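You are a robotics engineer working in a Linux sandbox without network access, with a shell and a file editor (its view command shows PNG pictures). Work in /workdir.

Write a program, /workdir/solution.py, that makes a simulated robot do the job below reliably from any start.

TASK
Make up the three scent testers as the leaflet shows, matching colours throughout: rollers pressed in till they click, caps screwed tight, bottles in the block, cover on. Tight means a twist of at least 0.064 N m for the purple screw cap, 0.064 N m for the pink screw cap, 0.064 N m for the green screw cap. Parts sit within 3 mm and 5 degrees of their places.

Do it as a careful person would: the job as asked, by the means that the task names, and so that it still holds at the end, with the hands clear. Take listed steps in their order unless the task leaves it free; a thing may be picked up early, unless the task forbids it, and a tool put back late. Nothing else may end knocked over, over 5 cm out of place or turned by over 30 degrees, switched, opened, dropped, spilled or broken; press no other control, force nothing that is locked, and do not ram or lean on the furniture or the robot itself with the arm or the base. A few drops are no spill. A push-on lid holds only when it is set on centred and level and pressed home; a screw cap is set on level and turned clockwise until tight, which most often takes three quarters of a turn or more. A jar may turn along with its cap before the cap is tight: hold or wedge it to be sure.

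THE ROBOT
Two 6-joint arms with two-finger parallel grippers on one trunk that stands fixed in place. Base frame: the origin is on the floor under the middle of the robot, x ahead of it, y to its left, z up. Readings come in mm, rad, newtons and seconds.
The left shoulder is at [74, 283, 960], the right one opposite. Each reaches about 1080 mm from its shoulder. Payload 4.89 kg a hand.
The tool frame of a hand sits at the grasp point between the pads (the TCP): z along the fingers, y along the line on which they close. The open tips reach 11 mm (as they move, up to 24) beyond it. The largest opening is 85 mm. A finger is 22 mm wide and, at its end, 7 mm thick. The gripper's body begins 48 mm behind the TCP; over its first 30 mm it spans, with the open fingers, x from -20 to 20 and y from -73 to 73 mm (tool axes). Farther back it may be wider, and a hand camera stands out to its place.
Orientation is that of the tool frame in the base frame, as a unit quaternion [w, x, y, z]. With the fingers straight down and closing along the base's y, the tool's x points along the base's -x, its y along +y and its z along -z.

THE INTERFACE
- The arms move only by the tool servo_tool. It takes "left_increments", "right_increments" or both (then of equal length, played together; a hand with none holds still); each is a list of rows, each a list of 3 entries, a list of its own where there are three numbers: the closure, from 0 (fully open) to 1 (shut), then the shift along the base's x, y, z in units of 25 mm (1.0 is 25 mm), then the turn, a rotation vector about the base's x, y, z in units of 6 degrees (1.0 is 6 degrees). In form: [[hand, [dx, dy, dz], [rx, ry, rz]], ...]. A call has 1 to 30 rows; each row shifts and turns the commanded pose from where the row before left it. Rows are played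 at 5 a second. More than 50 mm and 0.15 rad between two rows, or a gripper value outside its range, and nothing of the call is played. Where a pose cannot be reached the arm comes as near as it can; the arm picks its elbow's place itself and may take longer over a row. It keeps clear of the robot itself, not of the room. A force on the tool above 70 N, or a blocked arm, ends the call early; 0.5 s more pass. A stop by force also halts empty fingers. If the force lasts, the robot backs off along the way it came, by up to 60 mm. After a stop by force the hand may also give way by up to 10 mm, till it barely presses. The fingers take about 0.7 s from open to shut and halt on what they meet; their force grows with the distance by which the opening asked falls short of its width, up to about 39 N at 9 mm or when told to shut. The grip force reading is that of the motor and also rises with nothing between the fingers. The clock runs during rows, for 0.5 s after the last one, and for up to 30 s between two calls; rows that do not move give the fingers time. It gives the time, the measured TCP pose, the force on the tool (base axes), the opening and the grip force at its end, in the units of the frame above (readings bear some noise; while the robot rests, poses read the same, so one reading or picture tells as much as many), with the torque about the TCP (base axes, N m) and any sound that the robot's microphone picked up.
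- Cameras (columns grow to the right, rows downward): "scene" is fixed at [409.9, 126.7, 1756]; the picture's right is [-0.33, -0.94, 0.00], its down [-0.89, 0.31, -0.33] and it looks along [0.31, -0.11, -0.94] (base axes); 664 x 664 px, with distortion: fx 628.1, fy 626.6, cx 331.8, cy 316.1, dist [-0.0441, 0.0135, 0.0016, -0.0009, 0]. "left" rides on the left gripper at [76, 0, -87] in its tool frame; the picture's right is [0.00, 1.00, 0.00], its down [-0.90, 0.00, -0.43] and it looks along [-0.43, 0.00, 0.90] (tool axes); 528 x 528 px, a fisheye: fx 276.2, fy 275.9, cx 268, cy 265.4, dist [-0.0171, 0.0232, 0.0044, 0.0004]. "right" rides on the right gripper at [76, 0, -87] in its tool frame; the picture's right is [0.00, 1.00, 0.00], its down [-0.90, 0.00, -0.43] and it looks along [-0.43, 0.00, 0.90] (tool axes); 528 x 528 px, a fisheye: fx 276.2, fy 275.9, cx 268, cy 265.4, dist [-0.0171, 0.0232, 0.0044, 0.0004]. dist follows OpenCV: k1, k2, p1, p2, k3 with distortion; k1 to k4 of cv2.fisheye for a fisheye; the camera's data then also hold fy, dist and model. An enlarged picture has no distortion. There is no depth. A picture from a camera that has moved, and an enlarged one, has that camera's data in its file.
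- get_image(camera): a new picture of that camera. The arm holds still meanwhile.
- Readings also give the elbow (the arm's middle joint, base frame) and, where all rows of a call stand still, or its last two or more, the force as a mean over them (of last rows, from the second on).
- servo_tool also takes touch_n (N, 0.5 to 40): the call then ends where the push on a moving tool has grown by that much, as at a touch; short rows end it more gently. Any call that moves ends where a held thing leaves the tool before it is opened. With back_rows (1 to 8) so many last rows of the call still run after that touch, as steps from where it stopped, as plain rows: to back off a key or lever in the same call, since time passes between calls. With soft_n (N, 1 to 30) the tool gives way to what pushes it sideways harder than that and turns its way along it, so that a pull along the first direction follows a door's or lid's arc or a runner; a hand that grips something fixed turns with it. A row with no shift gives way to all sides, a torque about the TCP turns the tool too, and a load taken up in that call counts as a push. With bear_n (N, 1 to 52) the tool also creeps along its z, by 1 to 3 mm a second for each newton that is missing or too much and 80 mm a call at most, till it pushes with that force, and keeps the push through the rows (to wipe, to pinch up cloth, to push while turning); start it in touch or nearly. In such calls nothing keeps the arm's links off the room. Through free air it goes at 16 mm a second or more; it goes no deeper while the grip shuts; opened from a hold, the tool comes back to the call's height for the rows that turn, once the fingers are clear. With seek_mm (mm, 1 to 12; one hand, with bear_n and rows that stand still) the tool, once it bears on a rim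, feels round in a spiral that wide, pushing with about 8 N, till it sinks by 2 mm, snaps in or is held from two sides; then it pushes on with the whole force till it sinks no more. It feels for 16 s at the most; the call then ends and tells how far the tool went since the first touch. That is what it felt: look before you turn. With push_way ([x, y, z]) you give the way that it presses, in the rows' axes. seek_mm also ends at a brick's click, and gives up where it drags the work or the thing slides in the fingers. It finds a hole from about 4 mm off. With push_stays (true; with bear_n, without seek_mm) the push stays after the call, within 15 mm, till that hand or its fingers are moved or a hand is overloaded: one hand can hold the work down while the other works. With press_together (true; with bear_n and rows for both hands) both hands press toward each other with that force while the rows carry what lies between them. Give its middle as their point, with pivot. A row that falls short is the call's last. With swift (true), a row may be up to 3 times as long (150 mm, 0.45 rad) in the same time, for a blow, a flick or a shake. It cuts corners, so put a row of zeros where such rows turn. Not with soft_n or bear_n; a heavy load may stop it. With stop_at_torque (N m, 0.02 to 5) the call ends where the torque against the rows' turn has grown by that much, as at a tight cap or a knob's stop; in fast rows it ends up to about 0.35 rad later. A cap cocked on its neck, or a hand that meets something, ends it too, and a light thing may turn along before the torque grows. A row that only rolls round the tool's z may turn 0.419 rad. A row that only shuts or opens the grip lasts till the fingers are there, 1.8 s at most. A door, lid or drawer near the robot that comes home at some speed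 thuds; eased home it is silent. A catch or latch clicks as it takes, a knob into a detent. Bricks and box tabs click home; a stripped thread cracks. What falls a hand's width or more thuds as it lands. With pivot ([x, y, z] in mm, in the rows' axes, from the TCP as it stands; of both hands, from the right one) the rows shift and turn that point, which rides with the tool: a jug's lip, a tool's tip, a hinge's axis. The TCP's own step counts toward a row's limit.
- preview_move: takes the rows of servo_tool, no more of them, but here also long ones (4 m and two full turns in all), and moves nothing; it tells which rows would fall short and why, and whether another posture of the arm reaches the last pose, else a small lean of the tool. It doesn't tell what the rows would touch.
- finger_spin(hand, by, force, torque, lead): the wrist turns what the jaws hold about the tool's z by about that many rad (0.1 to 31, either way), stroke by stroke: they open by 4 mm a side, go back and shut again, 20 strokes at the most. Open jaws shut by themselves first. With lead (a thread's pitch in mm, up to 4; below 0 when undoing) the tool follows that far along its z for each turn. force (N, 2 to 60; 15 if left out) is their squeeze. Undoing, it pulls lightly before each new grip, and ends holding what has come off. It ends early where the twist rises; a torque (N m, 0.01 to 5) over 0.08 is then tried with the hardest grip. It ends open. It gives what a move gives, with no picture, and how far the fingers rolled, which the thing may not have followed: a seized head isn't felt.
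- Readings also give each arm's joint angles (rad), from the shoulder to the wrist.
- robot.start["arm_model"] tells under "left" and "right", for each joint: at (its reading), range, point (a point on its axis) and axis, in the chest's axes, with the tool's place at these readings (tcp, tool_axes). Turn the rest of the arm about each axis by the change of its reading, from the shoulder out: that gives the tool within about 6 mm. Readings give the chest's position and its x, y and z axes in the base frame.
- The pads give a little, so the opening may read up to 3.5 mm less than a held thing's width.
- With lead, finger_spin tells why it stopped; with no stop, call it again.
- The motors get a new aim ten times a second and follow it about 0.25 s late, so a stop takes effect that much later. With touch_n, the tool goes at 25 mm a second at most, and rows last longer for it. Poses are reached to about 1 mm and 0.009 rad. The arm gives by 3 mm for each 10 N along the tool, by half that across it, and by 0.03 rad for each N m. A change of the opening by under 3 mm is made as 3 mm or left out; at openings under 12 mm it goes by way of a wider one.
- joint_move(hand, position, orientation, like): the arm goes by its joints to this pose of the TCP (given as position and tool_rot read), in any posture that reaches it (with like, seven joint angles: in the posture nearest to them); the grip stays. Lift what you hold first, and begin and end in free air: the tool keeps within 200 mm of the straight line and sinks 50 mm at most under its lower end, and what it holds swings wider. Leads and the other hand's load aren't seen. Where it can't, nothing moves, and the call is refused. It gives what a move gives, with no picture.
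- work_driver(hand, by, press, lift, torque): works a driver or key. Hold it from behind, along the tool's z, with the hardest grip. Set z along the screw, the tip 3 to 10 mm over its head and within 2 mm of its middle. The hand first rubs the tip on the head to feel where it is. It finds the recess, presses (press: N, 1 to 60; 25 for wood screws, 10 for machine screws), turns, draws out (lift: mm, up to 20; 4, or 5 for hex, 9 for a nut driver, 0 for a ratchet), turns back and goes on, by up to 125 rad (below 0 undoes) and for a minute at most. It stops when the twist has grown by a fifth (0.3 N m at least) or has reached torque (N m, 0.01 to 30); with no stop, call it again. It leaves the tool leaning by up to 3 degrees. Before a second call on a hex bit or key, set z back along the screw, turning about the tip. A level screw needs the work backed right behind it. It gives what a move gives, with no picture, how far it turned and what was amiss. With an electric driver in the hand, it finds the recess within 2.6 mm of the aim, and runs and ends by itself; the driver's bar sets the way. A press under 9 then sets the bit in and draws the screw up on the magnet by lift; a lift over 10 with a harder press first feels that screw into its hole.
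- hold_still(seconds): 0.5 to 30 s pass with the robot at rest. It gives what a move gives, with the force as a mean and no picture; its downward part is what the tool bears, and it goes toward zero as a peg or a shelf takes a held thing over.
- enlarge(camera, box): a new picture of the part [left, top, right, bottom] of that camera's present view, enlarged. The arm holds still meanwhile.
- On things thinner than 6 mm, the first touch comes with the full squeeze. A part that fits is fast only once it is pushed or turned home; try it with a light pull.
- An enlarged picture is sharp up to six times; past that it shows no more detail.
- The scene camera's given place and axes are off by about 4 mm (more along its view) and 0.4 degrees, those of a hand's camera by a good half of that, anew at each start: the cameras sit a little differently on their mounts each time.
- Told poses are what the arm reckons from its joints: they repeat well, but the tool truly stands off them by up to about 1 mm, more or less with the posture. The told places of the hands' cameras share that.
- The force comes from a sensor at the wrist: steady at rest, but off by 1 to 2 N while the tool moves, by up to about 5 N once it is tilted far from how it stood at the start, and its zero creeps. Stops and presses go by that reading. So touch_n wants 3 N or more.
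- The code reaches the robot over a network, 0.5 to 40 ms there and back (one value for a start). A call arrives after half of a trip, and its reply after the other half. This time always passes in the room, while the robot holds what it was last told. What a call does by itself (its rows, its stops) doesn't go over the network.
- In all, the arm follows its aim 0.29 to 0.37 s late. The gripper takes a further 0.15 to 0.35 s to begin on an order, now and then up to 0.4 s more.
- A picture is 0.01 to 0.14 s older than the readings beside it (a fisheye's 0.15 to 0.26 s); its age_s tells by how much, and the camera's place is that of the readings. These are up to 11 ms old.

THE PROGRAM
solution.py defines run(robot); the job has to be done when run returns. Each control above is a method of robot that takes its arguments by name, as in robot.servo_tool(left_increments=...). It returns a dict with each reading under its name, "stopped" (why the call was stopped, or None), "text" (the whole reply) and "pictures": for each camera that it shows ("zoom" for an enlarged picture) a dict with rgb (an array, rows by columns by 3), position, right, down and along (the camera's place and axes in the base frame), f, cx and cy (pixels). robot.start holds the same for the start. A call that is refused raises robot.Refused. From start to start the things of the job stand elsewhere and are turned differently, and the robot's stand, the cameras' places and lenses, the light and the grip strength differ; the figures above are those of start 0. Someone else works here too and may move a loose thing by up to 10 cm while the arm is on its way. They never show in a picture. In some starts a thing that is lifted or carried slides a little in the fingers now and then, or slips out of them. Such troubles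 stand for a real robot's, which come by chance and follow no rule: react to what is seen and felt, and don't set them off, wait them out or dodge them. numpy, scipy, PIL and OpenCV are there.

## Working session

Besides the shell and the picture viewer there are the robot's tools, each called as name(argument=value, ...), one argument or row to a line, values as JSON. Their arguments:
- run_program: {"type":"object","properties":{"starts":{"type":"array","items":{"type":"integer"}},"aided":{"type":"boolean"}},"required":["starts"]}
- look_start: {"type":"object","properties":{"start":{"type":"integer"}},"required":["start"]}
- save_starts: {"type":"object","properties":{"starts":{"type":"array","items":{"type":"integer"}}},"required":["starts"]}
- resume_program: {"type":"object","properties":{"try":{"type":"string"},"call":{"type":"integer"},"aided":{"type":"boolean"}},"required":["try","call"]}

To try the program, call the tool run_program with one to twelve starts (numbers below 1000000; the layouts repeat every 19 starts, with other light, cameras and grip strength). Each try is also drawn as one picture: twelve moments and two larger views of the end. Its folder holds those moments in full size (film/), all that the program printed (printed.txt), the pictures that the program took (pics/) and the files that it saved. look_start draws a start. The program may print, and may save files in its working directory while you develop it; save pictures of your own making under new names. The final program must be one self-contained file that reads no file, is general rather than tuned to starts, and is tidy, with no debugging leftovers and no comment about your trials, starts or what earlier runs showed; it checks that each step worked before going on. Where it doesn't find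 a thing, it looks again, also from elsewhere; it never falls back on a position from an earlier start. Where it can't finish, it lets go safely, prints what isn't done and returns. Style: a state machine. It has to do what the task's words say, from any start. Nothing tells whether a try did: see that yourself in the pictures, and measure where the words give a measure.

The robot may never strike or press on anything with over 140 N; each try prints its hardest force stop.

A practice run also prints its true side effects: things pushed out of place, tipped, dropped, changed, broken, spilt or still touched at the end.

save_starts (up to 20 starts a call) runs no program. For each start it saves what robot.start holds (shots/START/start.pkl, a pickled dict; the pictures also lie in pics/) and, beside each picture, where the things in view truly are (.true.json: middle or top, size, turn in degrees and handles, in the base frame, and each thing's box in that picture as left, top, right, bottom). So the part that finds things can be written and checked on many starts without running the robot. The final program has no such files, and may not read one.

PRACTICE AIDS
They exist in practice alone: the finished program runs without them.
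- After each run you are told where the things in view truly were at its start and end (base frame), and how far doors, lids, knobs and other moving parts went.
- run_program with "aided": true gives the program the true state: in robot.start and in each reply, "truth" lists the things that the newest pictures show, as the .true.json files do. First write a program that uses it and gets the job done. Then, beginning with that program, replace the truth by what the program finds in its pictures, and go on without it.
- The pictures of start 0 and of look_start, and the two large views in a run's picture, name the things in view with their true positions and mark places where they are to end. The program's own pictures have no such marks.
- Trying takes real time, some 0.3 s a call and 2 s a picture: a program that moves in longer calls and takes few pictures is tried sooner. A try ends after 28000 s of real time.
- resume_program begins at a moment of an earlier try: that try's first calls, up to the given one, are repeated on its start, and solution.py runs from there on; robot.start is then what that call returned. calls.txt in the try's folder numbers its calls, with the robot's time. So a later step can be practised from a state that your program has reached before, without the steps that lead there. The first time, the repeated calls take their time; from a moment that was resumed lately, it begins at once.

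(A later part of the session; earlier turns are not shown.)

```bash
cd /workdir; cat src/e_planning.py
```

```text
# ---------------------------------------------------------------------------------------------- planning

HOVER = 45.0   # how far before a grip the hand stops to look
LIFT = 32.0    # how far it rises straight up from a grip or a release
STROKE_STEP, TWIST = 7.5 * DEG, 90 * DEG   # a screwing stroke's step, and the length of a tightening stroke

Seat = namedtuple("Seat", "base offset depth")   # where a part goes, and how far it sinks to get there
Plan = namedtuple("Plan", "score arm thing lean spin seat")


def seat_pose(seat):
    return seat.base.pose @ seat.offset if seat.base else seat.offset


def spun(pose, spin):
    return pose @ Pose(R=turn(spin * UP))


def spins(kind, pose, lean):
    """The turns about a part's own axis that leave it as it is and that suit a grip with this lean."""
    if kind in ("block", "cover", "rack"):
        return [0, np.pi]
    if abs(pose.R[2, 2]) < 0.5:
        return [np.pi * (lean < 0)]
    return np.arange(0, 360, 8) * DEG


@lru_cache(maxsize=None)
def grip_pose(kind, grip, lean):
    """The tool's pose in a part's frame. At a strong lean the fingers end just short of the bench under a lying part."""
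    axes, reach = tool(0, lean * DEG), tip_reach(grip.width)
    tips, past = box((-11, 11), (0,), (reach,)), 11.0
    for _ in range(3):
        pose = Pose((past - reach) * axes[:, 2], axes)
        pose = pose.moved(UP * (grip.low - pose.at(tips)[:, 2].min()))
        if abs(lean) > 40:
            lying = spun(lying_pose(kind, (0, 0), 0), np.pi * (lean < 0)) @ pose
            past = min(past + (lying.at(tips)[:, 2].min() - BENCH - 0.7) / -lying.R[2, 2], 11)
    return pose


class Clearance:
    """The room that an arm has among the bench, the things on it but some, and further balls."""

    def __init__(self, world, arm, apart=(), *further):
        self.side, self.edge = arm.side, world.edge
        apart = [*apart, *(arm.load.group() if arm.load else ())]
        self.balls = np.vstack([world.backdrop, *further,
                                *(thing.balls() for thing in world.things if thing.pose and thing not in apart)])

    def over_bench(self, points):
        return np.hypot(np.maximum(self.edge - points[:, 0], 0), np.maximum(points[:, 2] - BENCH, 0))

    def between(self, balls):
        return (cdist(balls[:, :3], self.balls[:, :3]) - balls[:, 3:] - self.balls[:, 3]).min()

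    def gap(self, pose, width, load=None):
        """The least distance of arm, hand and load (balls in tool axes) from anything; -inf if out of reach."""
        arm = posture(self.side, pose)
        if arm.slack < -2.5 or abs(arm.roll) > ROLL_LIMIT or arm.flat > 0.985:
            return -np.inf
        rounds = link_balls(arm.joints)
        if load is not None:
            rounds = np.vstack([rounds, np.column_stack([pose.at(load[:, :3]), load[:, 3]])])
        boxes, corners = hand_boxes(int(width)), hand_corners(int(width))
        near = self.balls[np.linalg.norm(self.balls[:, :3] - pose.backed(55).p, axis=1) < 160]
        local = pose.local(near[:, :3])[:, None]
        outside = np.maximum(np.maximum(boxes[:, 0] - local, local - boxes[:, 1]), 0)
        return min(self.between(rounds), (self.over_bench(rounds) - rounds[:, 3]).min(),
                   (np.linalg.norm(outside, axis=2) - near[:, 3:]).min(initial=99),
                   self.over_bench(pose.at(corners[4:].reshape(-1, 3))).min() - 4)

    def score(self, poses, width):
        """How good a series of tool poses is: by the room round them, the reach to spare and the wrist's ease."""
        least = 10.0
        for pose in poses:
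            least = min(least, self.gap(pose, width))
            if least < 1:
                return -np.inf
        arms = [posture(self.side, pose) for pose in poses]
        slack, roll = min(arm.slack for arm in arms), max(abs(arm.roll) for arm in arms)
        return -np.inf if slack < 0 or roll > ROLL_LIMIT - 0.05 else least + min(slack, 30) / 10 - 0.3 * roll ** 2


class World:
    """What is known of the bench and the things on it."""

    def __init__(self):
        self.edge, self.leaflet, self.backdrop = 400.0, None, np.array([[2000, 0, 0, 0]])
        self.block, self.cover, self.rack = Thing("block"), Thing("cover"), Thing("rack")
        self.bottles, self.rollers, self.caps = ({colour: Thing(kind, colour) for colour in COLOURS}
                                                 for kind in ("bottle", "roller", "cap"))
        self.things = [self.block, self.cover, self.rack,
                       *self.bottles.values(), *self.rollers.values(), *self.caps.values()]

    def set_limits(self, edge, leaflet):
        """Take the leaflet's face, and a wall before the clutter behind it, as things to keep away from."""
        across, up = np.meshgrid(np.linspace(-0.5, 0.5, 18) * LEAFLET_WIDTH, np.linspace(0, 1, 14))
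        face = np.column_stack([4 + 89 * up.ravel(), across.ravel(), 239 * up.ravel(), np.full(up.size, 14)])
        wall = np.insert(box((190,), np.arange(-800, 801, 50), np.arange(20, 221, 50)), 3, 40, axis=1)
        self.edge, self.leaflet, self.backdrop = edge, leaflet, np.vstack([face, wall])
        self.backdrop[:, :3] = leaflet.at(self.backdrop[:, :3])

    def in_bounds(self, points):
        """Whether points lie over the part of the bench that is worked on."""
        local = self.leaflet.local(points)
        return (points[..., 0] > self.edge - 5) & (local[..., 0] < np.where(abs(local[..., 1]) < 230, 0, 110))

    def seat(self, thing):
        if thing.kind == "bottle":
            return Seat(self.block, Pose([(COLOURS.index(thing.colour) - 1) * HOLE_PITCH, 0, HOLE_FLOOR]), SUNK["bottle"])
        if thing.kind == "cover":
            return Seat(self.block, Pose(UP * COVER_SEAT), 70.0)
        return Seat(self.bottles[thing.colour], Pose(UP * CAP_REST), 7.0 if thing.kind == "roller" else 22.5)

    @contextmanager
    def assembled(self, apart=None, only=None):
        """In thought, seat all bottles, rollers and caps but one; or only one."""
        with in_thought(self.things):
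            for thing in self.things:
                if thing.colour and thing.base is None and thing is not apart and only in (None, thing):
                    thing.put(seat_pose(self.seat(thing)), self.seat(thing).base)
            yield

    def is_free(self, thing, pose, margin):
        """Whether a loose thing would have room at a pose."""
        others = np.vstack([self.backdrop, *(other.balls() for other in self.things
                                             if other.pose and other not in thing.group())])
        balls = np.column_stack([pose.at(thing.shape.bulk[:, :3]), thing.shape.bulk[:, 3]])
        return (balls[:, 0].min() > self.edge + 20 and self.in_bounds(balls[:, :3]).all()
                and (cdist(balls[:, :3], others[:, :3]) - balls[:, 3:] - others[:, 3]).min() > margin)

    def best_pick(self, arm, thing, lean):
        """Score and spin of the best way for an arm to take a thing at a lean."""
        room = Clearance(self, arm, [thing] if thing is self.block else thing.group())
        grip = grip_pose(thing.kind, thing.grip, lean)

        def score(spin):
            pose = spun(thing.pose, spin) @ grip
            return room.score([pose, pose.backed(HOVER), pose.backed(HOVER / 3), pose.moved(LIFT * UP)], thing.grip.opening)

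        return max((score(spin), spin) for spin in spins(thing.kind, thing.pose, lean))

    def best_placing(self, arm, thing, lean, seat):
        """Score and spin of the best way for an arm to put a thing, held at a lean, on a seat."""
        target = [] if seat.base in (None, self.block) else seat.base.group()
        room, grip = Clearance(self, arm, thing.group() + target), grip_pose(thing.kind, thing.grip, lean)

        def score(spin):
            pose = spun(seat_pose(seat), spin) @ grip
            return room.score([pose, pose.moved(UP * max(seat.depth + 12, LIFT))], thing.grip.width + 8)

        return max((score(spin), spin) for spin in spins(thing.kind, seat_pose(seat), lean))

    def picks(self, arms, thing, makeshift=False):
        """The ways to take a thing as it is now, as plans without a seat."""
        leans = thing.grip.lying + thing.grip.makeshift * makeshift if thing.lying else thing.grip.standing
        ways = [(arm, lean, *self.best_pick(arm, thing, lean), rank)
                for arm in arms for rank, lean in enumerate(leans)]
        return [Plan(score - 1.5 * rank, arm, thing, lean, spin, None)
                for arm, lean, score, spin, rank in ways if score > -np.inf]

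    def plans(self, picks, seat, placing):
        """Those picks that can be completed on a seat; placing(arm, lean) gives the score of that."""
        plans = [pick._replace(score=pick.score + placing(pick.arm, pick.lean), seat=seat) for pick in picks]
        return [plan for plan in plans if plan.score > -np.inf]

    def placer(self, thing, seat):
        return lru_cache(maxsize=None)(lambda arm, lean: self.best_placing(arm, thing, lean, seat)[0])

    def direct_plans(self, arms, thing):
        seat = self.seat(thing)
        return self.plans(self.picks(arms, thing), seat, self.placer(thing, seat))

    def rests(self, thing):
        """Free poses in which a thing could wait on the bench, those handy to the block first."""
        handy = np.array([self.edge + 110, self.block.pose.p[1] / 2 if self.block.pose else 0, 0])
        spots = box(np.arange(self.edge + 50, self.leaflet.p[0] - 40, 35), np.arange(-385, 386, 35), (0,))
        for spot in sorted(spots, key=lambda spot: np.linalg.norm(spot - handy)):
            if thing.colour is None:
                poses = [upright(spot, yaw) for yaw in np.arange(0, 180, 45) * DEG]
            else:
                poses = resting_poses(thing.kind, spot)[thing.kind == "bottle"]
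            if self.is_free(thing, upright(spot), 28):
                yield from (pose for pose in poses if self.is_free(thing, pose, 18))

    def relay_plans(self, arms, thing):
        """Plans that set a thing down where it can then be taken straight to its seat."""
        picks, seat = self.picks(arms, thing, makeshift=True), self.seat(thing)
        with self.assembled(thing, only=seat.base):
            placing, found = self.placer(thing, seat), []
            placings = [placing(arm, lean) for arm in arms for lean in thing.grip.lying + thing.grip.standing]
        if not picks or max(placings) == -np.inf:
            return []
        for pose in itertools.islice(self.rests(thing), 240):
            rest = Seat(None, pose, 0)
            first = self.plans(picks, rest, self.placer(thing, rest))
            with self.assembled(thing):
                thing.put(pose)
                second = first and self.plans(self.picks(arms, thing), seat, placing)
            if second:
                found += [plan._replace(score=plan.score + max(then.score for then in second)) for plan in first]
            if len({id(plan.seat) for plan in found}) > 8:
                break
        return found

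    def stroke(self, arm, bottle, cap_height):
        """The longest clockwise series of tool poses in which an arm can turn a bottle's cap from above."""
        room, grip = Clearance(self, arm, bottle.group()), GRIPS["tester"]
        place = bottle.pose.at(grip_pose("bottle", grip, 0).p + UP * (cap_height - CAP_HOME))
        poses = [Pose(place, tool(azimuth)) for azimuth in np.arange(0, 2 * np.pi - 0.01, STROKE_STEP)]
        poses.sort(key=lambda pose: posture(arm.side, pose).roll)
        best, first = [], None
        for index, pose in enumerate(poses):
            if room.gap(pose, grip.width) < 1:
                first = None
            elif room.score([pose, pose.backed(HOVER)], grip.opening) > -np.inf:
                first = index if first is None else first
                best = max(best, poses[first:index + 1], key=len)
        return best

    def station(self, arm, helper, bottle):
        """Where an arm can twist a tester's cap while the helper holds the body: the helper's pose and the twist's ends."""
        rooms = [Clearance(self, each, bottle.group()) for each in (arm, helper)]
        top, side = grip_pose("bottle", GRIPS["tester"], 0), grip_pose("bottle", GRIPS["body"], GRIPS["body"].standing[0])
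        spots = box(np.arange(self.edge + 70, self.leaflet.p[0] - 60, 40), np.arange(-200, 201, 40), (785, 815, 850, 885))
        for spot in sorted(spots, key=lambda spot: np.linalg.norm((spot - bottle.pose.p)[:2]) + 3 * spot[2]):
            with in_thought([bottle]):
                bottle.offset = self.block.pose.inverse() @ Pose(spot)
                if rooms[0].between(bottle.balls()) < 18:
                    continue
            for azimuth in np.arange(90, 151, 15) * DEG * -helper.side:
                foot = upright(spot, azimuth, spot[2])
                hold, ends = foot @ side, [spun(foot, spin) @ top for spin in (TWIST / 2, -TWIST / 2)]
                if (rooms[1].score([hold, hold.backed(35), hold.backed(70)], GRIPS["body"].opening) > 10
                        and rooms[0].score([*ends, foot @ top], GRIPS["tester"].opening) > 10):
                    return hold, ends
        return None

    def rehearse(self, arms, least=-np.inf):
        """The loose parts in the order in which they go in best, and the score of the hardest of these steps."""
        def ease(thing):
            leans = thing.grip.standing if thing.kind in ("bottle", "cover") else thing.grip.lying
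            return max(self.best_placing(arm, thing, lean, self.seat(thing))[0] - rank
                       for arm in arms for rank, lean in enumerate(leans))

        stages = [[thing for thing in parts if thing.base is None]
                  for parts in (self.bottles.values(), self.rollers.values(), self.caps.values(), [self.cover])]
        places = {thing: thing.pose for stage in stages for thing in stage}
        order, worst = [], np.inf
        with self.assembled():
            if not all(any(len(self.stroke(arm, bottle, CAP_REST)) * STROKE_STEP > np.pi for arm in arms)
                       for bottle in self.bottles.values()):
                worst = -np.inf
            for stage in reversed(stages):
                while stage and worst >= least:
                    scores = [ease(thing) for thing in stage]
                    order.insert(0, stage.pop(np.argmax(scores)))
                    order[0].put(places[order[0]])
                    worst = min(worst, max(scores))
        return order, worst

    def boxed_in(self, arms, thing):
        """Whether a loose part will be out of the hands' reach once the testers stand in the block."""
        with self.assembled(thing):
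            return not self.picks(arms, thing, makeshift=True)

    def shift_plans(self, arms, thing, works):
        """Plans that move a thing as little as it takes for works() to hold."""
        picks = self.picks(arms, thing, makeshift=True)
        distances = (18, 30) if thing is self.rack else (20, 32, 43, 75, 110)
        yaws = (0, 14, -14, 26, -26) if thing is self.block else (0,)
        for far, yaw, way in itertools.product(distances, yaws, (180, 135, 225, 90, 270, 45, 315, 0)) if picks else ():
            rest = Seat(None, Pose(thing.pose.p + far * heading(way * DEG), turn(yaw * DEG * UP) @ thing.pose.R), 0)
            plans = self.is_free(thing, rest.offset, 10) and self.plans(picks, rest, self.placer(thing, rest))
            with in_thought([thing]):
                thing.put(rest.offset)
                if plans and works():
                    return plans
        return []

    def room_plans(self, arms, thing):
        """Plans that shift a neighbour which keeps the hands from taking a thing."""
        for other in self.things:
            if other is not thing and other.base is None and np.linalg.norm(other.middle - thing.middle) < 190:
                with in_thought([other]):
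                    other.put(None)
                    helps = self.picks(arms, thing, makeshift=True)
                plans = helps and self.shift_plans(arms, other, lambda: self.picks(arms, thing, makeshift=True))
                if plans:
                    return plans
        return []

    def route(self, arm, goal, *further):
        """Tool poses that lead clear of everything from where an arm is to a goal: up, across and down."""
        room, held = Clearance(self, arm, (), *further), None
        if arm.load:
            held = np.vstack([part.balls() for part in arm.load.group()])
            held[:, :3] = arm.pose.local(held[:, :3])
        start, end = coordinates(arm.side, arm.pose), coordinates(arm.side, goal)
        snug = [min(room.gap(pose, arm.width, held) - 1.5, 3) for pose in (arm.pose, goal)]
        for back, height in itertools.product((0, 110, 220), (0, 810, 835, 860, 885, 915, 950, 1000, 1060)):
            up, over = start.copy(), end.copy()
            up[2], over[2] = max(start[2], height), max(end[2], height)
            via = (up + over) / 2 - [back, 0, 0, 0, 0, 0]
            if abs(start[5] - end[5]) > 0.6:
                flatter, steeper = sorted((start, end), key=lambda numbers: abs(numbers[5]))
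                via[3:] = steeper[3], 0, flatter[5]
            poses, corners = [], [start, up, via, over, end]
            for a, b, margin in zip(corners, corners[1:], (snug[0], 12, 12, snug[1])):
                count = int(np.ceil(max(np.linalg.norm(b[:3] - a[:3]) / 38, np.linalg.norm(b[3:] - a[3:]) / 0.135)))
                leg = [within_reach(arm.side, numbers) for numbers in np.linspace(a, b, 2 * count + 1)[1:]]
                if any(room.gap(pose, arm.width, held) < margin for pose in leg):
                    break
                poses += leg[1::2] + leg[-1:] * (b is not via or back > 0)
            else:
                return poses or [goal]
        raise Trouble(f"the {arm.name} arm finds no way")
```

```bash
cd /workdir; cat dev/p1.py; cat dev/t4.py; cat dev/t1.py; cat dev/ds.py; cat solution.py; ls runs
```

```text
import sys,time,pickle; sys.path.insert(0,'/workdir/dev')
exec(''.join(open('/workdir/src/'+f).read() for f in('a_geometry.py','b_hand.py','c_vision.py','d_arm.py','e_planning.py')))
np.set_printoptions(precision=1,suppress=True,linewidth=200)
NAMES={'bottle':'%s tester bottle','cap':'%s screw cap','roller':'%s roller','block':'tester block','cover':'clear cover','rack':'roller rack'}
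import os
if not os.path.exists('/workdir/dev/truth.pkl'):
    from ds import load
    pickle.dump([load(s)['truth'] for s in range(19)],open('/workdir/dev/truth.pkl','wb'))
TRUTH=pickle.load(open('/workdir/dev/truth.pkl','rb'))
def true_pose(th,t):
    if th.kind in('roller','cap'): return lying_pose(th.kind,t['centre'],t['yaw']*DEG+np.pi*(th.kind=='cap'))
    return upright(t['centre'],t['yaw']*DEG)
def make(s):
    T=TRUTH[s]; w=World()
    for th in w.things: th.put(true_pose(th,T[NAMES[th.kind]%th.colour if th.colour else NAMES[th.kind]]))
    L=upright(T['leaflet']['centre'],(T['leaflet']['yaw']+90)*DEG); w.set_limits(T['roller rack']['centre'][0]-(230 if s<2 else 207),L.moved(-89*L.R[:,0]))
    class R: start={h+k:v for h,sg in SIDES.items() for k,v in(('_position',[480,450*sg,1050]),('_tool_rot',[0,0,1,0]),('_grip_width',85),('_force',[0,0,0]),('_ft_torque',[0,0,0]))}
    return w,[Arm(R,h) for h in SIDES]
def run(s):
    w,arms=make(s%19)
    if s>=19:
        rng=np.random.default_rng(s)
        for th in [w.block]*(s%2)+list(rng.choice(w.things[3:]+[w.cover],3)):
            for k in range(50):
                P=Pose(th.pose.p+rng.uniform(40,100)*heading(rng.uniform(0,7)),turn(UP*rng.uniform(-1,1)*(1 if th is w.block else 3))@th.pose.R)
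                if w.is_free(th,P,12) and min(np.hypot(P.p[0]-60,abs(P.p[1])-420),999)<950: th.put(P); break
    pass; log=[]; t0=time.time()
    def do(p):
        a=p.arm; a.width=p.thing.grip.opening; th=p.thing; g=grip_pose(th.kind,th.grip,p.lean)
        try:
            th.put(spun(th.pose,p.spin)); pick=th.pose@g; n=len(w.route(a,pick.backed(HOVER))); a.pose=pick; th.put(th.pose,a); a.width=th.grip.width; a.pose=pick.moved(UP*25)
            sc,spin=w.best_placing(a,th,p.lean,p.seat); goal=spun(seat_pose(p.seat),spin)@g
            m=len(w.route(a,goal.moved(UP*(p.seat.depth+12)))); a.pose=goal; th.put(seat_pose(p.seat),p.seat.base); a.width+=8; a.pose=goal.moved(UP*max(p.seat.depth+12,32))
            k=len(w.route(a,a.home))
        except Trouble as e: print('   ',s,th,e,'held' if a.load else ''); th.put(seat_pose(p.seat),p.seat.base); n=m=0; sc=0
        a.pose=a.home
        log.append('%s%s%s:%s%d(%.0f,%.0f;%d,%d)'%('' if p.seat.base else 'RELAY-',(th.colour or '')[:2],th.kind[0].upper() if th.colour else th.kind,a.name[0],p.lean,p.score,sc,n,m))
    order,worst=w.rehearse(arms); log.append('worst %.0f'%worst)
    if worst<4:
        P=w.shift_plans(arms,w.block,lambda:w.rehearse(arms,5)[1]>=5); b=w.block.pose
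        if P: do(max(P,key=lambda p:p.score)); log.append('%.0f'%(wrap(bearing(w.block.pose.R[:,0])-bearing(b.R[:,0]))/DEG)+str(w.block.pose.p-b.p)); order,worst=w.rehearse(arms); log.append('worst %.0f'%worst)
        else: log.append('NOSHIFT')
    for th in order:
        if th.kind in('roller','cap') and w.boxed_in(arms,th):
            P=w.relay_plans(arms,th); log.append('BOXED '+str(th))
            if P: do(max(P,key=lambda p:p.score))
    for th in order:
        if th is w.cover:
            for b in w.bottles.values():
                a=max(arms,key=lambda a:len(w.stroke(a,b,CAP_REST))); st=w.station(a,arms[1-arms.index(a)],b)
                log.append('%s%d'%(a.name[0],len(w.stroke(a,b,CAP_REST)))+(str((st[1][0].p-b.pose.p*[1,1,0]).astype(int))+'%d'%(bearing(st[0].R[:,2])/DEG) if st else 'NOSTATION'))
        for _ in range(4):
            if th.base: break
            P=w.direct_plans(arms,th) or w.relay_plans(arms,th) or w.room_plans(arms,th)
            if not P:
                log.append('STUCK '+str(th)); th.put(seat_pose(w.seat(th)),w.seat(th).base); continue
            do(max(P,key=lambda p:p.score))
    print(s,'%.0fs'%(time.time()-t0),' '.join(log),flush=True)
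if __name__=='__main__':
    for s in eval(sys.argv[1]): run(s)
exec(open('/workdir/dev/t1.py').read())
def crop(v,P,mm,k):
    u=v.project(P); r=int(mm*v.f/v.camera.local(P)[2]); x0,y0=(u-r).astype(int)
    A=np.array([[k,0,-k*x0],[0,k,-k*y0]],float)
    w=View(dict(rgb=cv2.warpAffine(v.rgb,A,(int(2*r*k),)*2,flags=cv2.INTER_CUBIC),f=v.f*k,cx=(v.centre[0]-x0)*k,cy=(v.centre[1]-y0)*k),v.camera)
    w.clear=cv2.warpAffine(v.clear,A,(int(2*r*k),)*2,flags=cv2.INTER_NEAREST); return w
ims=[]; rows=[]; ends=[]
for s in eval(sys.argv[1]):
    T,V=views(s,sys.argv[2])
    for v in V:
        b=Thing('block'); t=T['tester block']; t0=time.time(); f=find_block(v,b,lambda p:p[...,0]<T['leaflet']['centre'][0]-89)
        u=v.project(np.array(t['centre'])+UP*15)
        if f and (np.hypot(*(b.pose.p-t['centre'])[:2])>2 or abs(wrap(bearing(b.pose.R[:,0])-t['yaw']*DEG))>.03) or not f and u.min()>70 and u.max()<460: print(s,'block',f and (b.pose.p-t['centre'],wrap(bearing(b.pose.R[:,0])-t['yaw']*DEG)/DEG,v.agreement([b])),u,time.time()-t0)
        for c in COLOURS:
            for kind in NAMES:
                t=T[NAMES[kind]%c]; P=np.array(t['centre']); u=v.project(P)
                if u.min()<40 or u.max()>490 or not v.shows(P): continue
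                w=crop(v,P,55,2.5*v.camera.local(P)[2]/v.f); bl=[w.on_level(b,763) for b in w.blobs(c,40)]; bl=[b for b in bl if np.hypot(*(b-P)[:2])<25]
                if not bl: print(s,c,kind,'no blob'); continue
                t0=time.time(); th=identify(w,[Thing(k,c) for k in NAMES],min(bl,key=lambda b:np.hypot(*(b-P)[:2])))
                if not th: print(s,c,kind,'none'); ims.append(w.rgb); rows.append((kind,0,0,0,0,0,0,0,0)); continue
                e=th.middle-P; ey=wrap(bearing(th.pose.R[:,2])-t['yaw']*DEG)/DEG if th.lying else 0; sh=w.agreement([th])
                if kind=='cap':
                    ey=(ey+90)%180-90; ec=end_contrast(w,th)
                    if ec and th.kind=='cap': ends.append((unit(w.camera.p-P)@heading(t['yaw']*DEG)>0,ec[1]))
                ok=th.kind==kind and th.lying==(kind!='bottle') and abs(ey)<25 and np.hypot(*e[:2])<4
                rows.append((kind,ok,*e[:2],ey,sh[c],sh.get('pale',0),sh.get('glass',0),time.time()-t0))
                if not ok:
                    print(s,c,kind,'->',th,th.lying,e,round(ey),{k:round(x,2) for k,x in sh.items()}); im=w.rgb.copy(); draw(im,w,th.pieces()); ims.append(im)
for kind in NAMES:
    r=np.array([x[1:] for x in rows if x[0]==kind],float); g=r[r[:,0]>0]; print(kind,len(r),len(g),'sd',g[:,1:4].std(0),'shares',np.percentile(g[:,4:7],[2,50],axis=0).T.ravel(),'t',r[:,-1].mean().round(2))
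for o in(0,1): print('open' if o else 'closed',np.sort([e[1] for e in ends if e[0]==o]))
if ims: save('/tmp/a.png',grid(ims[:40],8,150))
import sys,time; sys.path.insert(0,'/workdir/dev')
from ds import load2,save,grid
import pickle
exec(''.join(open('/workdir/src/'+f).read() for f in('a_geometry.py','b_hand.py','c_vision.py')))
np.set_printoptions(precision=2,suppress=True,linewidth=200)
NAMES={'bottle':'%s tester bottle','cap':'%s screw cap','roller':'%s roller'}
def views(s,tag):
    D=load2(s); out=[]
    for h in('left','right'):
        M,share=camera_mount([d for d in D['data'] if d['tag']=='finger' and d['hand']==h])
        if share<.9: print('mount share',s,h,share)
        for d in D['data']:
            if d['hand']==h and d['tag']==tag:
                T=Pose(*d['pose']); v=View(d,T@M); v.hand=h
                for c in hand_corners(85)[:9]: v.hide(T.at(c))
                out.append(v)
    return D['truth'],out
def draw(im,v,pieces,col=(0,255,255)):
    for look,P in pieces: cv2.polylines(im,[cv2.convexHull(np.int32(v.project(P)*16))],True,col,1,cv2.LINE_AA,4)
import pickle, cv2, numpy as np, glob
def load(s):
    f=glob.glob('/workdir/runs/01[45]_start%d/data.pkl'%s)[0]
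    D=pickle.load(open(f,'rb'))
    for d in D['data']:
        d['rgb']=cv2.imdecode(d.pop('png'),1)
    return D
def save(f,rgb): cv2.imwrite(f,np.ascontiguousarray(rgb[...,::-1]))
def grid(ims,cols,sz):
    rows=(len(ims)+cols-1)//cols
    M=np.zeros((rows*sz,cols*sz,3),'u1')
    for i,im in enumerate(ims):
        k=sz/max(im.shape[:2]); im=cv2.resize(im,None,fx=k,fy=k,interpolation=cv2.INTER_AREA)
        if im.ndim==2: im=np.dstack([im]*3)
        M[(i//cols)*sz:(i//cols)*sz+im.shape[0],(i%cols)*sz:(i%cols)*sz+im.shape[1]]=im[:sz,:sz]
    return M
from scipy.spatial.transform import Rotation as Rot
MC=np.array([[0,-.9029,-.4299],[1,0,0],[0,-.4299,.9029]])
def load2(s):
    D=load(s)
    for d in D['data']:
        C=Rot.from_matrix(np.column_stack([d['right'],d['down'],d['along']])).as_matrix(); R=C@MC.T
        d['pose']=(d['pose'][0],R); d['position']=d['pose'][0]+R@[75.7,0,-87.3]; d['right'],d['down'],d['along']=C.T
    return D
import numpy as np, time, pickle
from scipy.spatial.transform import Rotation as Rot
UP=np.array([0,0,1.]); DOWN0=np.diag([-1.,1,-1])
def unit(v): v=np.asarray(v,float); return v/np.linalg.norm(v)
def rot(v): return Rot.from_rotvec(v).as_matrix()
def rotvec(R): return Rot.from_matrix(R).as_rotvec()
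def heading(a): return np.array([np.cos(a),np.sin(a),0.])
def tool(az, lean=0.):
    """camera side (tool x) towards azimuth az; lean>0 raises the camera side (fingers point towards az)"""
    h=heading(az); z=-np.cos(lean)*UP+np.sin(lean)*h; x=np.cos(lean)*h+np.sin(lean)*UP
    return np.column_stack([x,np.cross(z,x),z])
def swing(z):
    ax=np.cross(-UP,z); s=np.linalg.norm(ax)
    return np.zeros(3) if s<1e-9 else ax/s*np.arctan2(s,-z[2])
def split(R):
    s=swing(R[:,2]); x=rot(-s)@R[:,0]; return s,np.arctan2(x[1],x[0])
def ik(hand,p,R):
    sg=1 if hand=='left' else -1
    b=np.array([60,420*sg,960.]); z=R[:,2]; w=p-242*z-b
    d=np.hypot(w[0],w[1]); az=np.arctan2(w[1],w[0])+sg*np.arcsin(134/d)
    er=heading(az); el=np.cross(UP,er); a=unit(np.cross(z,el)); u=w-100*a
    r,h=u@er,u[2]; c=(r*r+h*h-425**2-392**2)/(2*425*392)
    roll=np.arctan2(np.cross(-a,R[:,0])@z,-a@R[:,0])
    return dict(az=az,elbow=np.arccos(np.clip(c,-1,1)),c=c,roll=roll,w1=b+r*er+h*UP,q6=np.arccos(z@el))
def wrap(a): return (a+np.pi)%(2*np.pi)-np.pi
D=np.radians
class Dev:
    def __init__(s,robot):
        s.r=robot; s.last=dict(robot.start); s.grip={h:0. if s.last[h+'_grip_width']>84 else 1. for h in('left','right')}; s.truth={}; s.upd(robot.start); s.log=[]
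    def upd(s,r):
        s.last.update(r)
        ex=[l for l in r['text'].split('\n') if not any(l.startswith(k) for k in ('clock','left_','right_','chest','left joints','right joints')) and 'times; it has' not in l and l and l!='taken']
        if ex: print('   !!',ex)
        for t in r.get('truth') or []: s.truth[t['name']]=t
        return r
    def pose(s,h):
        q=s.last[h+'_tool_rot']; return np.array(s.last[h+'_position'],float),Rot.from_quat([q[1],q[2],q[3],q[0]]).as_matrix()
    def rows(s,h,rows,**kw):
        for i in range(0,len(rows),30):
            r=s.upd(s.r.servo_tool(**{h+'_increments':rows[i:i+30]},**kw))
            if r['stopped']: break
        return r
    def row(s,h,d=(0,0,0),w=(0,0,0)):
        return [float(s.grip[h]),[float(x)/25 for x in d],[float(x)/D(6) for x in w]]
    def go(s,h,p,R=None,step=40,turn=0.14,fix=1,**kw):
        p0,R0=s.pose(h); p=np.asarray(p,float); R=R0 if R is None else R
        s0,a0=split(R0); s1,a1=split(R); da=wrap(a1-a0)
        want=-(ik(h,p,R)['roll']-ik(h,p0,R0)['roll'])
        da+=2*np.pi*np.round((want-da)/(2*np.pi))
        n=int(np.ceil(max(np.linalg.norm(p-p0)/step,(abs(da)+np.linalg.norm(s1-s0))/turn,1)))
        rows=[];Rp=R0
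        for i in range(1,n+1):
            Ri=rot(s0+(s1-s0)*i/n)@tool(a0+da*i/n); rows.append(s.row(h,(p-p0)/n,rotvec(Ri@Rp.T))); Rp=Ri
        r=s.rows(h,rows,**kw)
        if fix and not r['stopped'] and not kw:
            for k in range(fix):
                p1,R1=s.pose(h); e=p-p1; w=rotvec(R@R1.T)
                if np.linalg.norm(e)<0.15 and np.linalg.norm(w)<0.002: break
                if np.linalg.norm(e)>40 or np.linalg.norm(w)>.14: break
                r=s.rows(h,[s.row(h,e,w),s.row(h)])
        return r
    def rel(s,h,d,**kw): return s.go(h,s.pose(h)[0]+np.array(d,float),**kw)
    def jaw(s,h,w):
        s.grip[h]=float(np.clip(1-w/85,0,1)); r=s.rows(h,[s.row(h)]); print('jaw',w,r[h+'_grip_width'],r[h+'_finger_force']); return r
    def show(s,h,tag=''):
        L=s.last; print(tag,L['clock'],L[h+'_position'],'F',L[h+'_force'],'T',L[h+'_ft_torque'],'w',L[h+'_grip_width'],L[h+'_finger_force'])
    def pic(s,cam):
        return s.upd(s.r.get_image(camera=cam))['pictures'][cam]
    def cam(s,h):
        p,R=s.pose(h); return p+R@[76,0,-87], R@np.array([[0,1,0],[-.903,0,-.4295],[-.4295,0,.903]]).T
    def zoom(s,h,P,size=88):
        if h=='scene':
            c=s.r.start['pictures'].get('scene') or s.scene; v=np.array([c['right'],c['down'],c['along']])@(np.array(P)-c['position']); u=np.array([c['cx'],c['cy']])+c['f']*v[:2]/v[2]; N=664
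        else:
            c,Rc=s.cam(h); v=Rc.T@(np.array(P)-c); th=np.arctan2(np.hypot(*v[:2]),v[2]); u=np.array([268,265.4])+276*th*v[:2]/np.hypot(*v[:2]); N=528
        u=np.clip(u,size/2,N-size/2)
        return s.upd(s.r.enlarge(camera=h,box=[int(u[0]-size/2),int(u[1]-size/2),int(u[0]+size/2),int(u[1]+size/2)]))['pictures']['zoom']
    def T(s,n): return np.array(s.truth[n]['centre'],float)
    def pt(s,*ns):
        for n in ns: t=s.truth[n]; print('   truth',n,t['centre'],t['yaw'],t['tilt'],t['foot_top_z'])
import cv2
def run(robot):
    d=Dev(robot); data=[]
    def keep(tag,h,p):
        q=dict(p); q['png']=cv2.imencode('.png',q.pop('rgb'))[1]; q.update(tag=tag,hand=h,pose=d.pose(h),width=d.last[h+'_grip_width']); data.append(q)
    def box(h,b): return d.upd(robot.enlarge(camera=h,box=b))['pictures']['zoom']
    def park(h):
        s=1 if h=='left' else -1; d.go(h,[480,450*s,1050],tool(np.pi),fix=0)
    park('right')
    for h,s in (('left',1),('right',-1)):
        p=d.pose(h)[0]; d.go(h,[p[0],p[1],max(p[2],1030)],fix=0)
        for y in (390,130):
            d.go(h,[825,y*s,1020],tool(np.pi),fix=0); keep('survey',h,d.pic(h)); keep('surveyzoom',h,box(h,[118,20,418,320]))
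        K=d.T('tester block'); b=np.array([60,420*s]); v=K[:2]-b; Q=b+v*min(1,845/np.linalg.norm(v))-[15,0]; az=np.arctan2(v[1],v[0])+s*.16+np.pi
        for z,angs in ((960,(0,-110)),(880,(-110,0,110))):
            for a in angs:
                d.go(h,[Q[0],Q[1],z],tool(az+D(a)),fix=0); keep('block',h,d.zoom(h,K+[0,0,15],230 if z<900 else 170))
        x0=min(v['centre'][0] for n,v in d.truth.items() if 'ro' in n or 'test' in n)
        d.go(h,[x0-20,400*s,950],tool(np.pi),fix=0)
        keep('finger',h,box(h,[110,280,230,400])); keep('finger',h,box(h,[310,280,430,400])); keep('fingers',h,d.pic(h))
        park(h)
    pickle.dump(dict(data=data,truth=d.truth),open('data.pkl','wb'))
002_start0
003_start0
004_start0
005_start0
006_start0
007_start0
008_start0
009_start0
010_start0
011_start0
012_start0
013_start0
014_start0
014_start1
014_start2
014_start3
014_start4
014_start5
014_start6
014_start7
014_start8
014_start9
015_start10
015_start11
015_start12
015_start13
015_start14
015_start15
015_start16
015_start17
015_start18
```

View /workdir/start0/pics/000_scene.png

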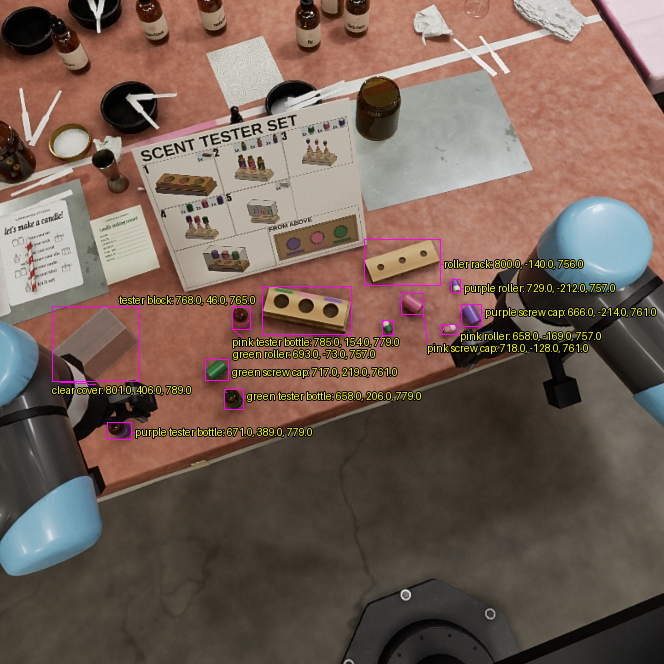

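```bash
cd /workdir; ls runs/013_start0 runs/012_start0; cat runs/013_start0/printed.txt | head -60; cat runs/012_start0/calls.txt | tail -30 | cut -c1-250; ls dev/e*.py; cat dev/e12.py | tail -50
```

```text
runs/012_start0:
calls.txt
film
film.png
pics
printed.txt
solution.py

runs/013_start0:
calls.txt
film
film.png
fine.npy
pics
printed.txt
solution.py
138 155.1 s servo_tool
139 156.1 s servo_tool
140 157.5 s servo_tool
141 158.7 s servo_tool
142 159.7 s servo_tool
143 166.3 s servo_tool
144 168.0 s servo_tool
145 169.0 s servo_tool
146 169.8 s servo_tool
147 171.3 s servo_tool
148 172.3 s servo_tool
149 173.3 s servo_tool
150 174.4 s servo_tool
151 175.6 s servo_tool
152 176.6 s servo_tool
153 176.6 s enlarge
154 178.4 s servo_tool
155 179.4 s servo_tool
156 180.5 s servo_tool
157 181.5 s servo_tool
158 182.5 s servo_tool
159 183.3 s servo_tool
160 184.3 s servo_tool
161 184.3 s enlarge
162 185.2 s servo_tool
163 188.2 s servo_tool
164 189.2 s servo_tool
165 190.0 s servo_tool
166 191.0 s servo_tool
167 191.0 s enlarge
dev/e1.py
dev/e10.py
dev/e11.py
dev/e12.py
dev/e2.py
dev/e3.py
dev/e4.py
dev/e5.py
dev/e6.py
dev/e7.py
dev/e8.py
dev/e9.py
import cv2
def run(robot):
    d=Dev(robot); data=[]
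    def keep(tag,h,p):
        q=dict(p); q['png']=cv2.imencode('.png',q.pop('rgb'))[1]; q.update(tag=tag,hand=h,pose=d.pose(h),width=d.last[h+'_grip_width']); data.append(q)
    def box(h,b): return d.upd(robot.enlarge(camera=h,box=b))['pictures']['zoom']
    def park(h):
        s=1 if h=='left' else -1; d.go(h,[480,450*s,1050],tool(np.pi),fix=0)
    park('right')
    for h,s in (('left',1),('right',-1)):
        p=d.pose(h)[0]; d.go(h,[p[0],p[1],max(p[2],1030)],fix=0)
        for y in (390,130):
            d.go(h,[825,y*s,1020],tool(np.pi),fix=0); keep('survey',h,d.pic(h)); keep('surveyzoom',h,box(h,[118,20,418,320]))
        K=d.T('tester block'); b=np.array([60,420*s]); v=K[:2]-b; Q=b+v*min(1,845/np.linalg.norm(v))-[15,0]; az=np.arctan2(v[1],v[0])+s*.16+np.pi
        for z,angs in ((960,(0,-110)),(880,(-110,0,110))):
            for a in angs:
                d.go(h,[Q[0],Q[1],z],tool(az+D(a)),fix=0); keep('block',h,d.zoom(h,K+[0,0,15],230 if z<900 else 170))
        x0=min(v['centre'][0] for n,v in d.truth.items() if 'ro' in n or 'test' in n)
        d.go(h,[x0-20,400*s,950],tool(np.pi),fix=0)
        keep('finger',h,box(h,[110,280,230,400])); keep('finger',h,box(h,[310,280,430,400])); keep('fingers',h,d.pic(h))
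        park(h)
    pickle.dump(dict(data=data,truth=d.truth),open('data.pkl','wb'))
```

```bash
cd /workdir; for f in 4 5 6 7 8 9 10; do echo "=== e$f"; cat dev/e$f.py | cut -c1-260; done | head -220
```

```text
=== e4
def extra(r): 
    return [l for l in r['text'].split('\n') if not any(l.startswith(k) for k in ('clock','left_','right_','chest','left joints','right joints'))]
def run(robot):
    d=Dev(robot); h='right'; name='green'
    d.pic('right')
    B=np.array([790,82,787.])
    for i in range(16):
        r=d.rows(h,[d.row(h,(0,0,-1.5)),d.row(h),d.row(h)]); d.show(h,'push'); print(extra(r))
        if r[h+'_force'][2]>45 or 'click' in r['text']: print(list(r.keys())); break
    d.rows(h,[d.row(h,(0,0,-1.5)),d.row(h),d.row(h)]); d.show(h,'push')
    d.zoom(h,B+[0,0,35],88);  d.pt(name+' roller',name+' tester bottle')
    d.rows(h,[d.row(h,(0,0,3))]*4); d.show(h,'back')
    d.jaw(h,30); d.rel(h,[0,0,25]); d.zoom(h,B+[0,0,35],88);  d.pt(name+' roller',name+' tester bottle','tester block')
    d.rel(h,[0,-50,80]); d.go(h,[600,-250,980],tool(np.pi))
    h='left'; d.pic('scene')
    P=d.T(name+' screw cap'); az=D(d.truth[name+' screw cap']['yaw']+180); n=heading(az)
    d.jaw(h,40); al=D(18); L=24.
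    R=tool(az,-al)
    G=P+n*(-7+11*np.cos(al)+L*np.sin(al)); G[2]=752+11*np.sin(al)+L*np.cos(al)
    d.go(h,P+[0,0,140]-heading(az-np.pi/2)*76,tool(az-np.pi/2)); d.rel(h,[0,0,-70]); d.zoom(h,P,100)
    d.go(h,P+[0,0,70]-heading(az-np.pi/2+.6)*40,tool(az-np.pi/2+.6)); d.zoom(h,P,100)
    d.go(h,G+[0,0,90],R)
    d.go(h,G+[0,0,10],R); d.go(h,G,step=3); d.zoom(h,P,110); d.jaw(h,0); d.zoom(h,P,110); d.show(h,'grip')
    p0,R0=d.pose(h); loc=R0.T@(P+[0,0,0.4]-p0); print('loc',loc)
    d.rel(h,[0,0,120]); d.pt(name+' screw cap')
    R2=tool(D(-85),D(72)); Q=np.array([B[0],B[1],832+15.5])-R2@loc
    d.go(h,Q+[-50,50,100],R2); d.go(h,Q+[0,0,40]); d.go(h,Q+[0,0,10]); d.zoom(h,B+[0,0,55],130); d.pt(name+' screw cap',name+' tester bottle')
    d.go(h,Q+[0,0,-8],step=2); d.zoom(h,B+[0,0,45],130); d.pt(name+' screw cap',name+' tester bottle'); d.show(h)
    for i in range(20):
        r=d.rows(h,[d.row(h,(0,0,-1.5)),d.row(h),d.row(h)]); d.show(h,'push'); print(extra(r))
        if r[h+'_force'][2]>6: break
    d.zoom(h,B+[0,0,35],130); d.pt(name+' screw cap',name+' tester bottle')
    d.jaw(h,40); d.rel(h,[0,0,40]); d.zoom(h,B+[0,0,35],130); d.pt(name+' screw cap',name+' tester bottle')
    d.rel(h,[0,0,60]); d.go(h,[B[0],B[1],900],tool(D(149)));d.zoom(h,B+[0,0,35],130); d.pt(name+' screw cap',name+' tester bottle')
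=== e5
def run(robot):
    d=Dev(robot); h='right'; name='green'
    B=np.array([790,82,787.])
    for i in range(16):
        r=d.rows(h,[d.row(h,(0,0,-1)),d.row(h),d.row(h)]); d.show(h,'push')
    d.pic(h); d.pt(name+' roller',name+' tester bottle')
    d.rows(h,[d.row(h,(0,0,2))]*4); d.show(h,'back')
    d.rel(h,[0,0,6]); d.show(h,'pull'); d.pic(h); d.pt(name+' roller',name+' tester bottle')
    d.rel(h,[0,0,-6]); d.show(h,'down')
    d.jaw(h,30); d.rel(h,[0,0,60]); d.jaw(h,0)
    d.go(h,[790,82,900],tool(D(180))); d.go(h,[790,82,860]); d.pic(h); d.pt(name+' roller',name+' tester bottle')
    for i in range(16):
        r=d.rows(h,[d.row(h,(0,0,-1.2)),d.row(h),d.row(h)]); d.show(h,'push')
    d.pic(h); d.pt(name+' roller',name+' tester bottle')
    d.rows(h,[d.row(h,(0,0,4))]*8); d.show(h,'back'); d.pic(h); d.pt(name+' roller',name+' tester bottle')
=== e6
def run(robot):
    d=Dev(robot); h='right'; name='green'
    B=np.array([790,82,787.])
    for i in range(16):
        r=d.rows(h,[d.row(h,(0,0,-1.5)),d.row(h),d.row(h)]); d.show(h,'push')
        if r[h+'_force'][2]>58: break
    d.pic(h); d.pt(name+' roller',name+' tester bottle')
    d.rows(h,[d.row(h,(0,0,4))]*12); d.show(h,'back'); d.pic(h); d.pt(name+' roller',name+' tester bottle')
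    d.jaw(h,26); d.go(h,[790,82,843]); d.jaw(h,0); d.rel(h,[0,0,6]); d.show(h,'pull'); d.zoom(h,B+[0,0,35]); d.pt(name+' roller',name+' tester bottle')
=== e7
def run(robot):
    d=Dev(robot); h='left'; name='green'
    d.pic(h)
    B=np.array([791,82,787.])
    d.jaw(h,34)
    d.go(h,[791,82,890],tool(D(-40))); print(ik(h,*d.pose(h))); d.go(h,[791,82,855]); d.go(h,[791,82,846],step=3)
    d.jaw(h,0); d.rows(h,[d.row(h)]*3); d.show(h,'grip'); print(d.last["left joints allow a turn about the tool's z of"])
    for k in range(2):
      for i in range(8):
        r=d.rows(h,[d.row(h,w=(0,0,-D(10)))]*3+[d.row(h)]*2,bear_n=5); d.show(h,'turn')
        d.zoom(h,B+[0,0,30],130); d.pt(name+' screw cap',name+' tester bottle')
      d.jaw(h,34); d.rel(h,[0,0,40]); d.go(h,d.pose(h)[0],tool(D(-40))); d.rel(h,[0,0,-40]); d.jaw(h,0)
    d.jaw(h,34)
=== e8
def run(robot):
    d=Dev(robot); h='left'; name='green'
    B=np.array([791,82,787.])
    def tr():
        d.zoom(h,B+[0,0,30],130); a,b=d.truth[name+' screw cap'],d.truth[name+' tester bottle']; L=d.last
        print('  z %.1f'%L[h+'_position'][2],'F',L[h+'_force'],'Tz',L[h+'_ft_torque'][2],'cap',a['yaw'],a['foot_top_z'],'bottle',b['yaw'],'rel',round(np.degrees(wrap(D(a['yaw']-b['yaw'])))),'tool',round(np.degrees(split(d.pose(h)[1])[1])), 'blk',d.truth['teste
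    for f,n in ((5,6),(15,4),(25,4),(35,3),(45,3)):
        print('bear',f)
        for i in range(n):
            r=d.rows(h,[d.row(h,w=(0,0,-D(4)))]*3+[d.row(h)]*2,bear_n=f); tr()
    d.jaw(h,34)
=== e9
def run(robot):
    d=Dev(robot); h='left'; g='right'; name='green'
    B=np.array([791.5,82.5,787.])
    def tr():
        d.zoom(g,d.pose(h)[0]-[0,0,50],200); a,b=d.truth[name+' screw cap'],d.truth[name+' tester bottle']; L=d.last
        print('  z %.1f'%L[h+'_position'][2],'F',L[h+'_force'],'Tz',L[h+'_ft_torque'][2],L[g+'_ft_torque'][2],'cap',a['yaw'],a['foot_top_z'],'bottle',b['yaw'],b['foot_top_z'],'rel',round(np.degrees(wrap(D(a['yaw']-b['yaw'])))),'tool',round(np.degrees(split(d.p
    d.rows(h,[d.row(h,w=(0,0,-D(15)))]*6+[d.row(h)]*2,bear_n=3)
    d.jaw(h,34); d.rel(h,[0,0,4]); d.go(h,[B[0],B[1],845],tool(D(135))); d.jaw(h,0); d.rel(h,[0,0,85]); 
    d.jaw(g,50); R=tool(D(99),D(78)); p=d.pose(h)[0]; G=np.array([p[0],p[1],758+85+20])-R[:,2]*14
    d.go(g,G-heading(D(99))*150+[0,0,60],R); d.go(g,G-heading(D(99))*60); d.pic(g); d.pic(h); d.go(g,G,step=15); d.pic('scene'); print(ik(g,*d.pose(g)))
    d.rows(h,[d.row(h)]*3); d.show(h); d.show(g)
    d.jaw(g,0); d.rows(h,[d.row(h)]*3); d.show(h); d.show(g)
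    for i in range(18):
        r=d.rows(h,[d.row(h,w=(0,0,-D(2.5)))]*2+[d.row(h)]*2); tr()
        if 'heard' in r: break
=== e10
def run(robot):
    d=Dev(robot); h='left'; g='right'
    d.pic('scene')
    C=d.T('clear cover'); K=d.T('tester block')
    d.jaw(h,85); R=tool(D(117))
    d.go(h,[C[0],C[1],900],R); d.zoom(h,C,300); d.go(h,[C[0],C[1],828]); d.jaw(h,0); d.show(h)
    d.rel(h,[0,0,110]); d.pic(h); d.pt('clear cover')
    d.go(h,[K[0],K[1],938],tool(D(59))); d.go(h,[K[0],K[1],870]); d.pic(h); d.zoom(h,K+heading(D(59))*70,150); d.pt('clear cover')
    d.go(h,[K[0],K[1],835],step=2,touch_n=4); d.show(h); d.pic(h); d.pt('clear cover')
    for i in range(8):
        r=d.rows(h,[d.row(h,(0,0,-2)),d.row(h),d.row(h)]); d.show(h,'push')
    d.rows(h,[d.row(h,(0,0,4))]*4)
    d.jaw(h,75); d.rel(h,[0,0,40]); d.jaw(h,0); d.rel(h,[0,0,-20]); d.pic(h); d.pt('clear cover')
    for i in range(14):
        r=d.rows(h,[d.row(h,(0,0,-2)),d.row(h),d.row(h)]); d.show(h,'push')
        if r[h+'_force'][2]>45: break
    d.rel(h,[0,0,70]); d.jaw(h,85); d.go(h,[K[0],K[1],920],tool(D(149))); d.zoom(h,K,250); d.pt('clear cover')
    d.go(h,[K[0],K[1],920],tool(D(59))); d.go(h,[K[0],K[1],846]); d.jaw(h,0); d.rel(h,[0,0,8]); d.show(h); d.pic(h); d.pt('clear cover','tester block'); d.rel(h,[0,0,-8]); d.jaw(h,85); d.rel(h,[0,0,100])
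    # pictures of the right hand
    d.go(h,[600,330,1000],tool(D(-90),D(62)))
    for az,w in ((0+15,85),(15,25),(90,25)):
        d.jaw(g,w); d.go(g,[600,-130,930],tool(D(az)+np.pi) if az==15 else tool(D(az)))
        if az==15: d.go(g,[600,-130,930],tool(np.pi))
        d.go(h,[600,280,1000],tool(D(-90),D(80))); d.zoom(h,[600,-130,1020],220)
```

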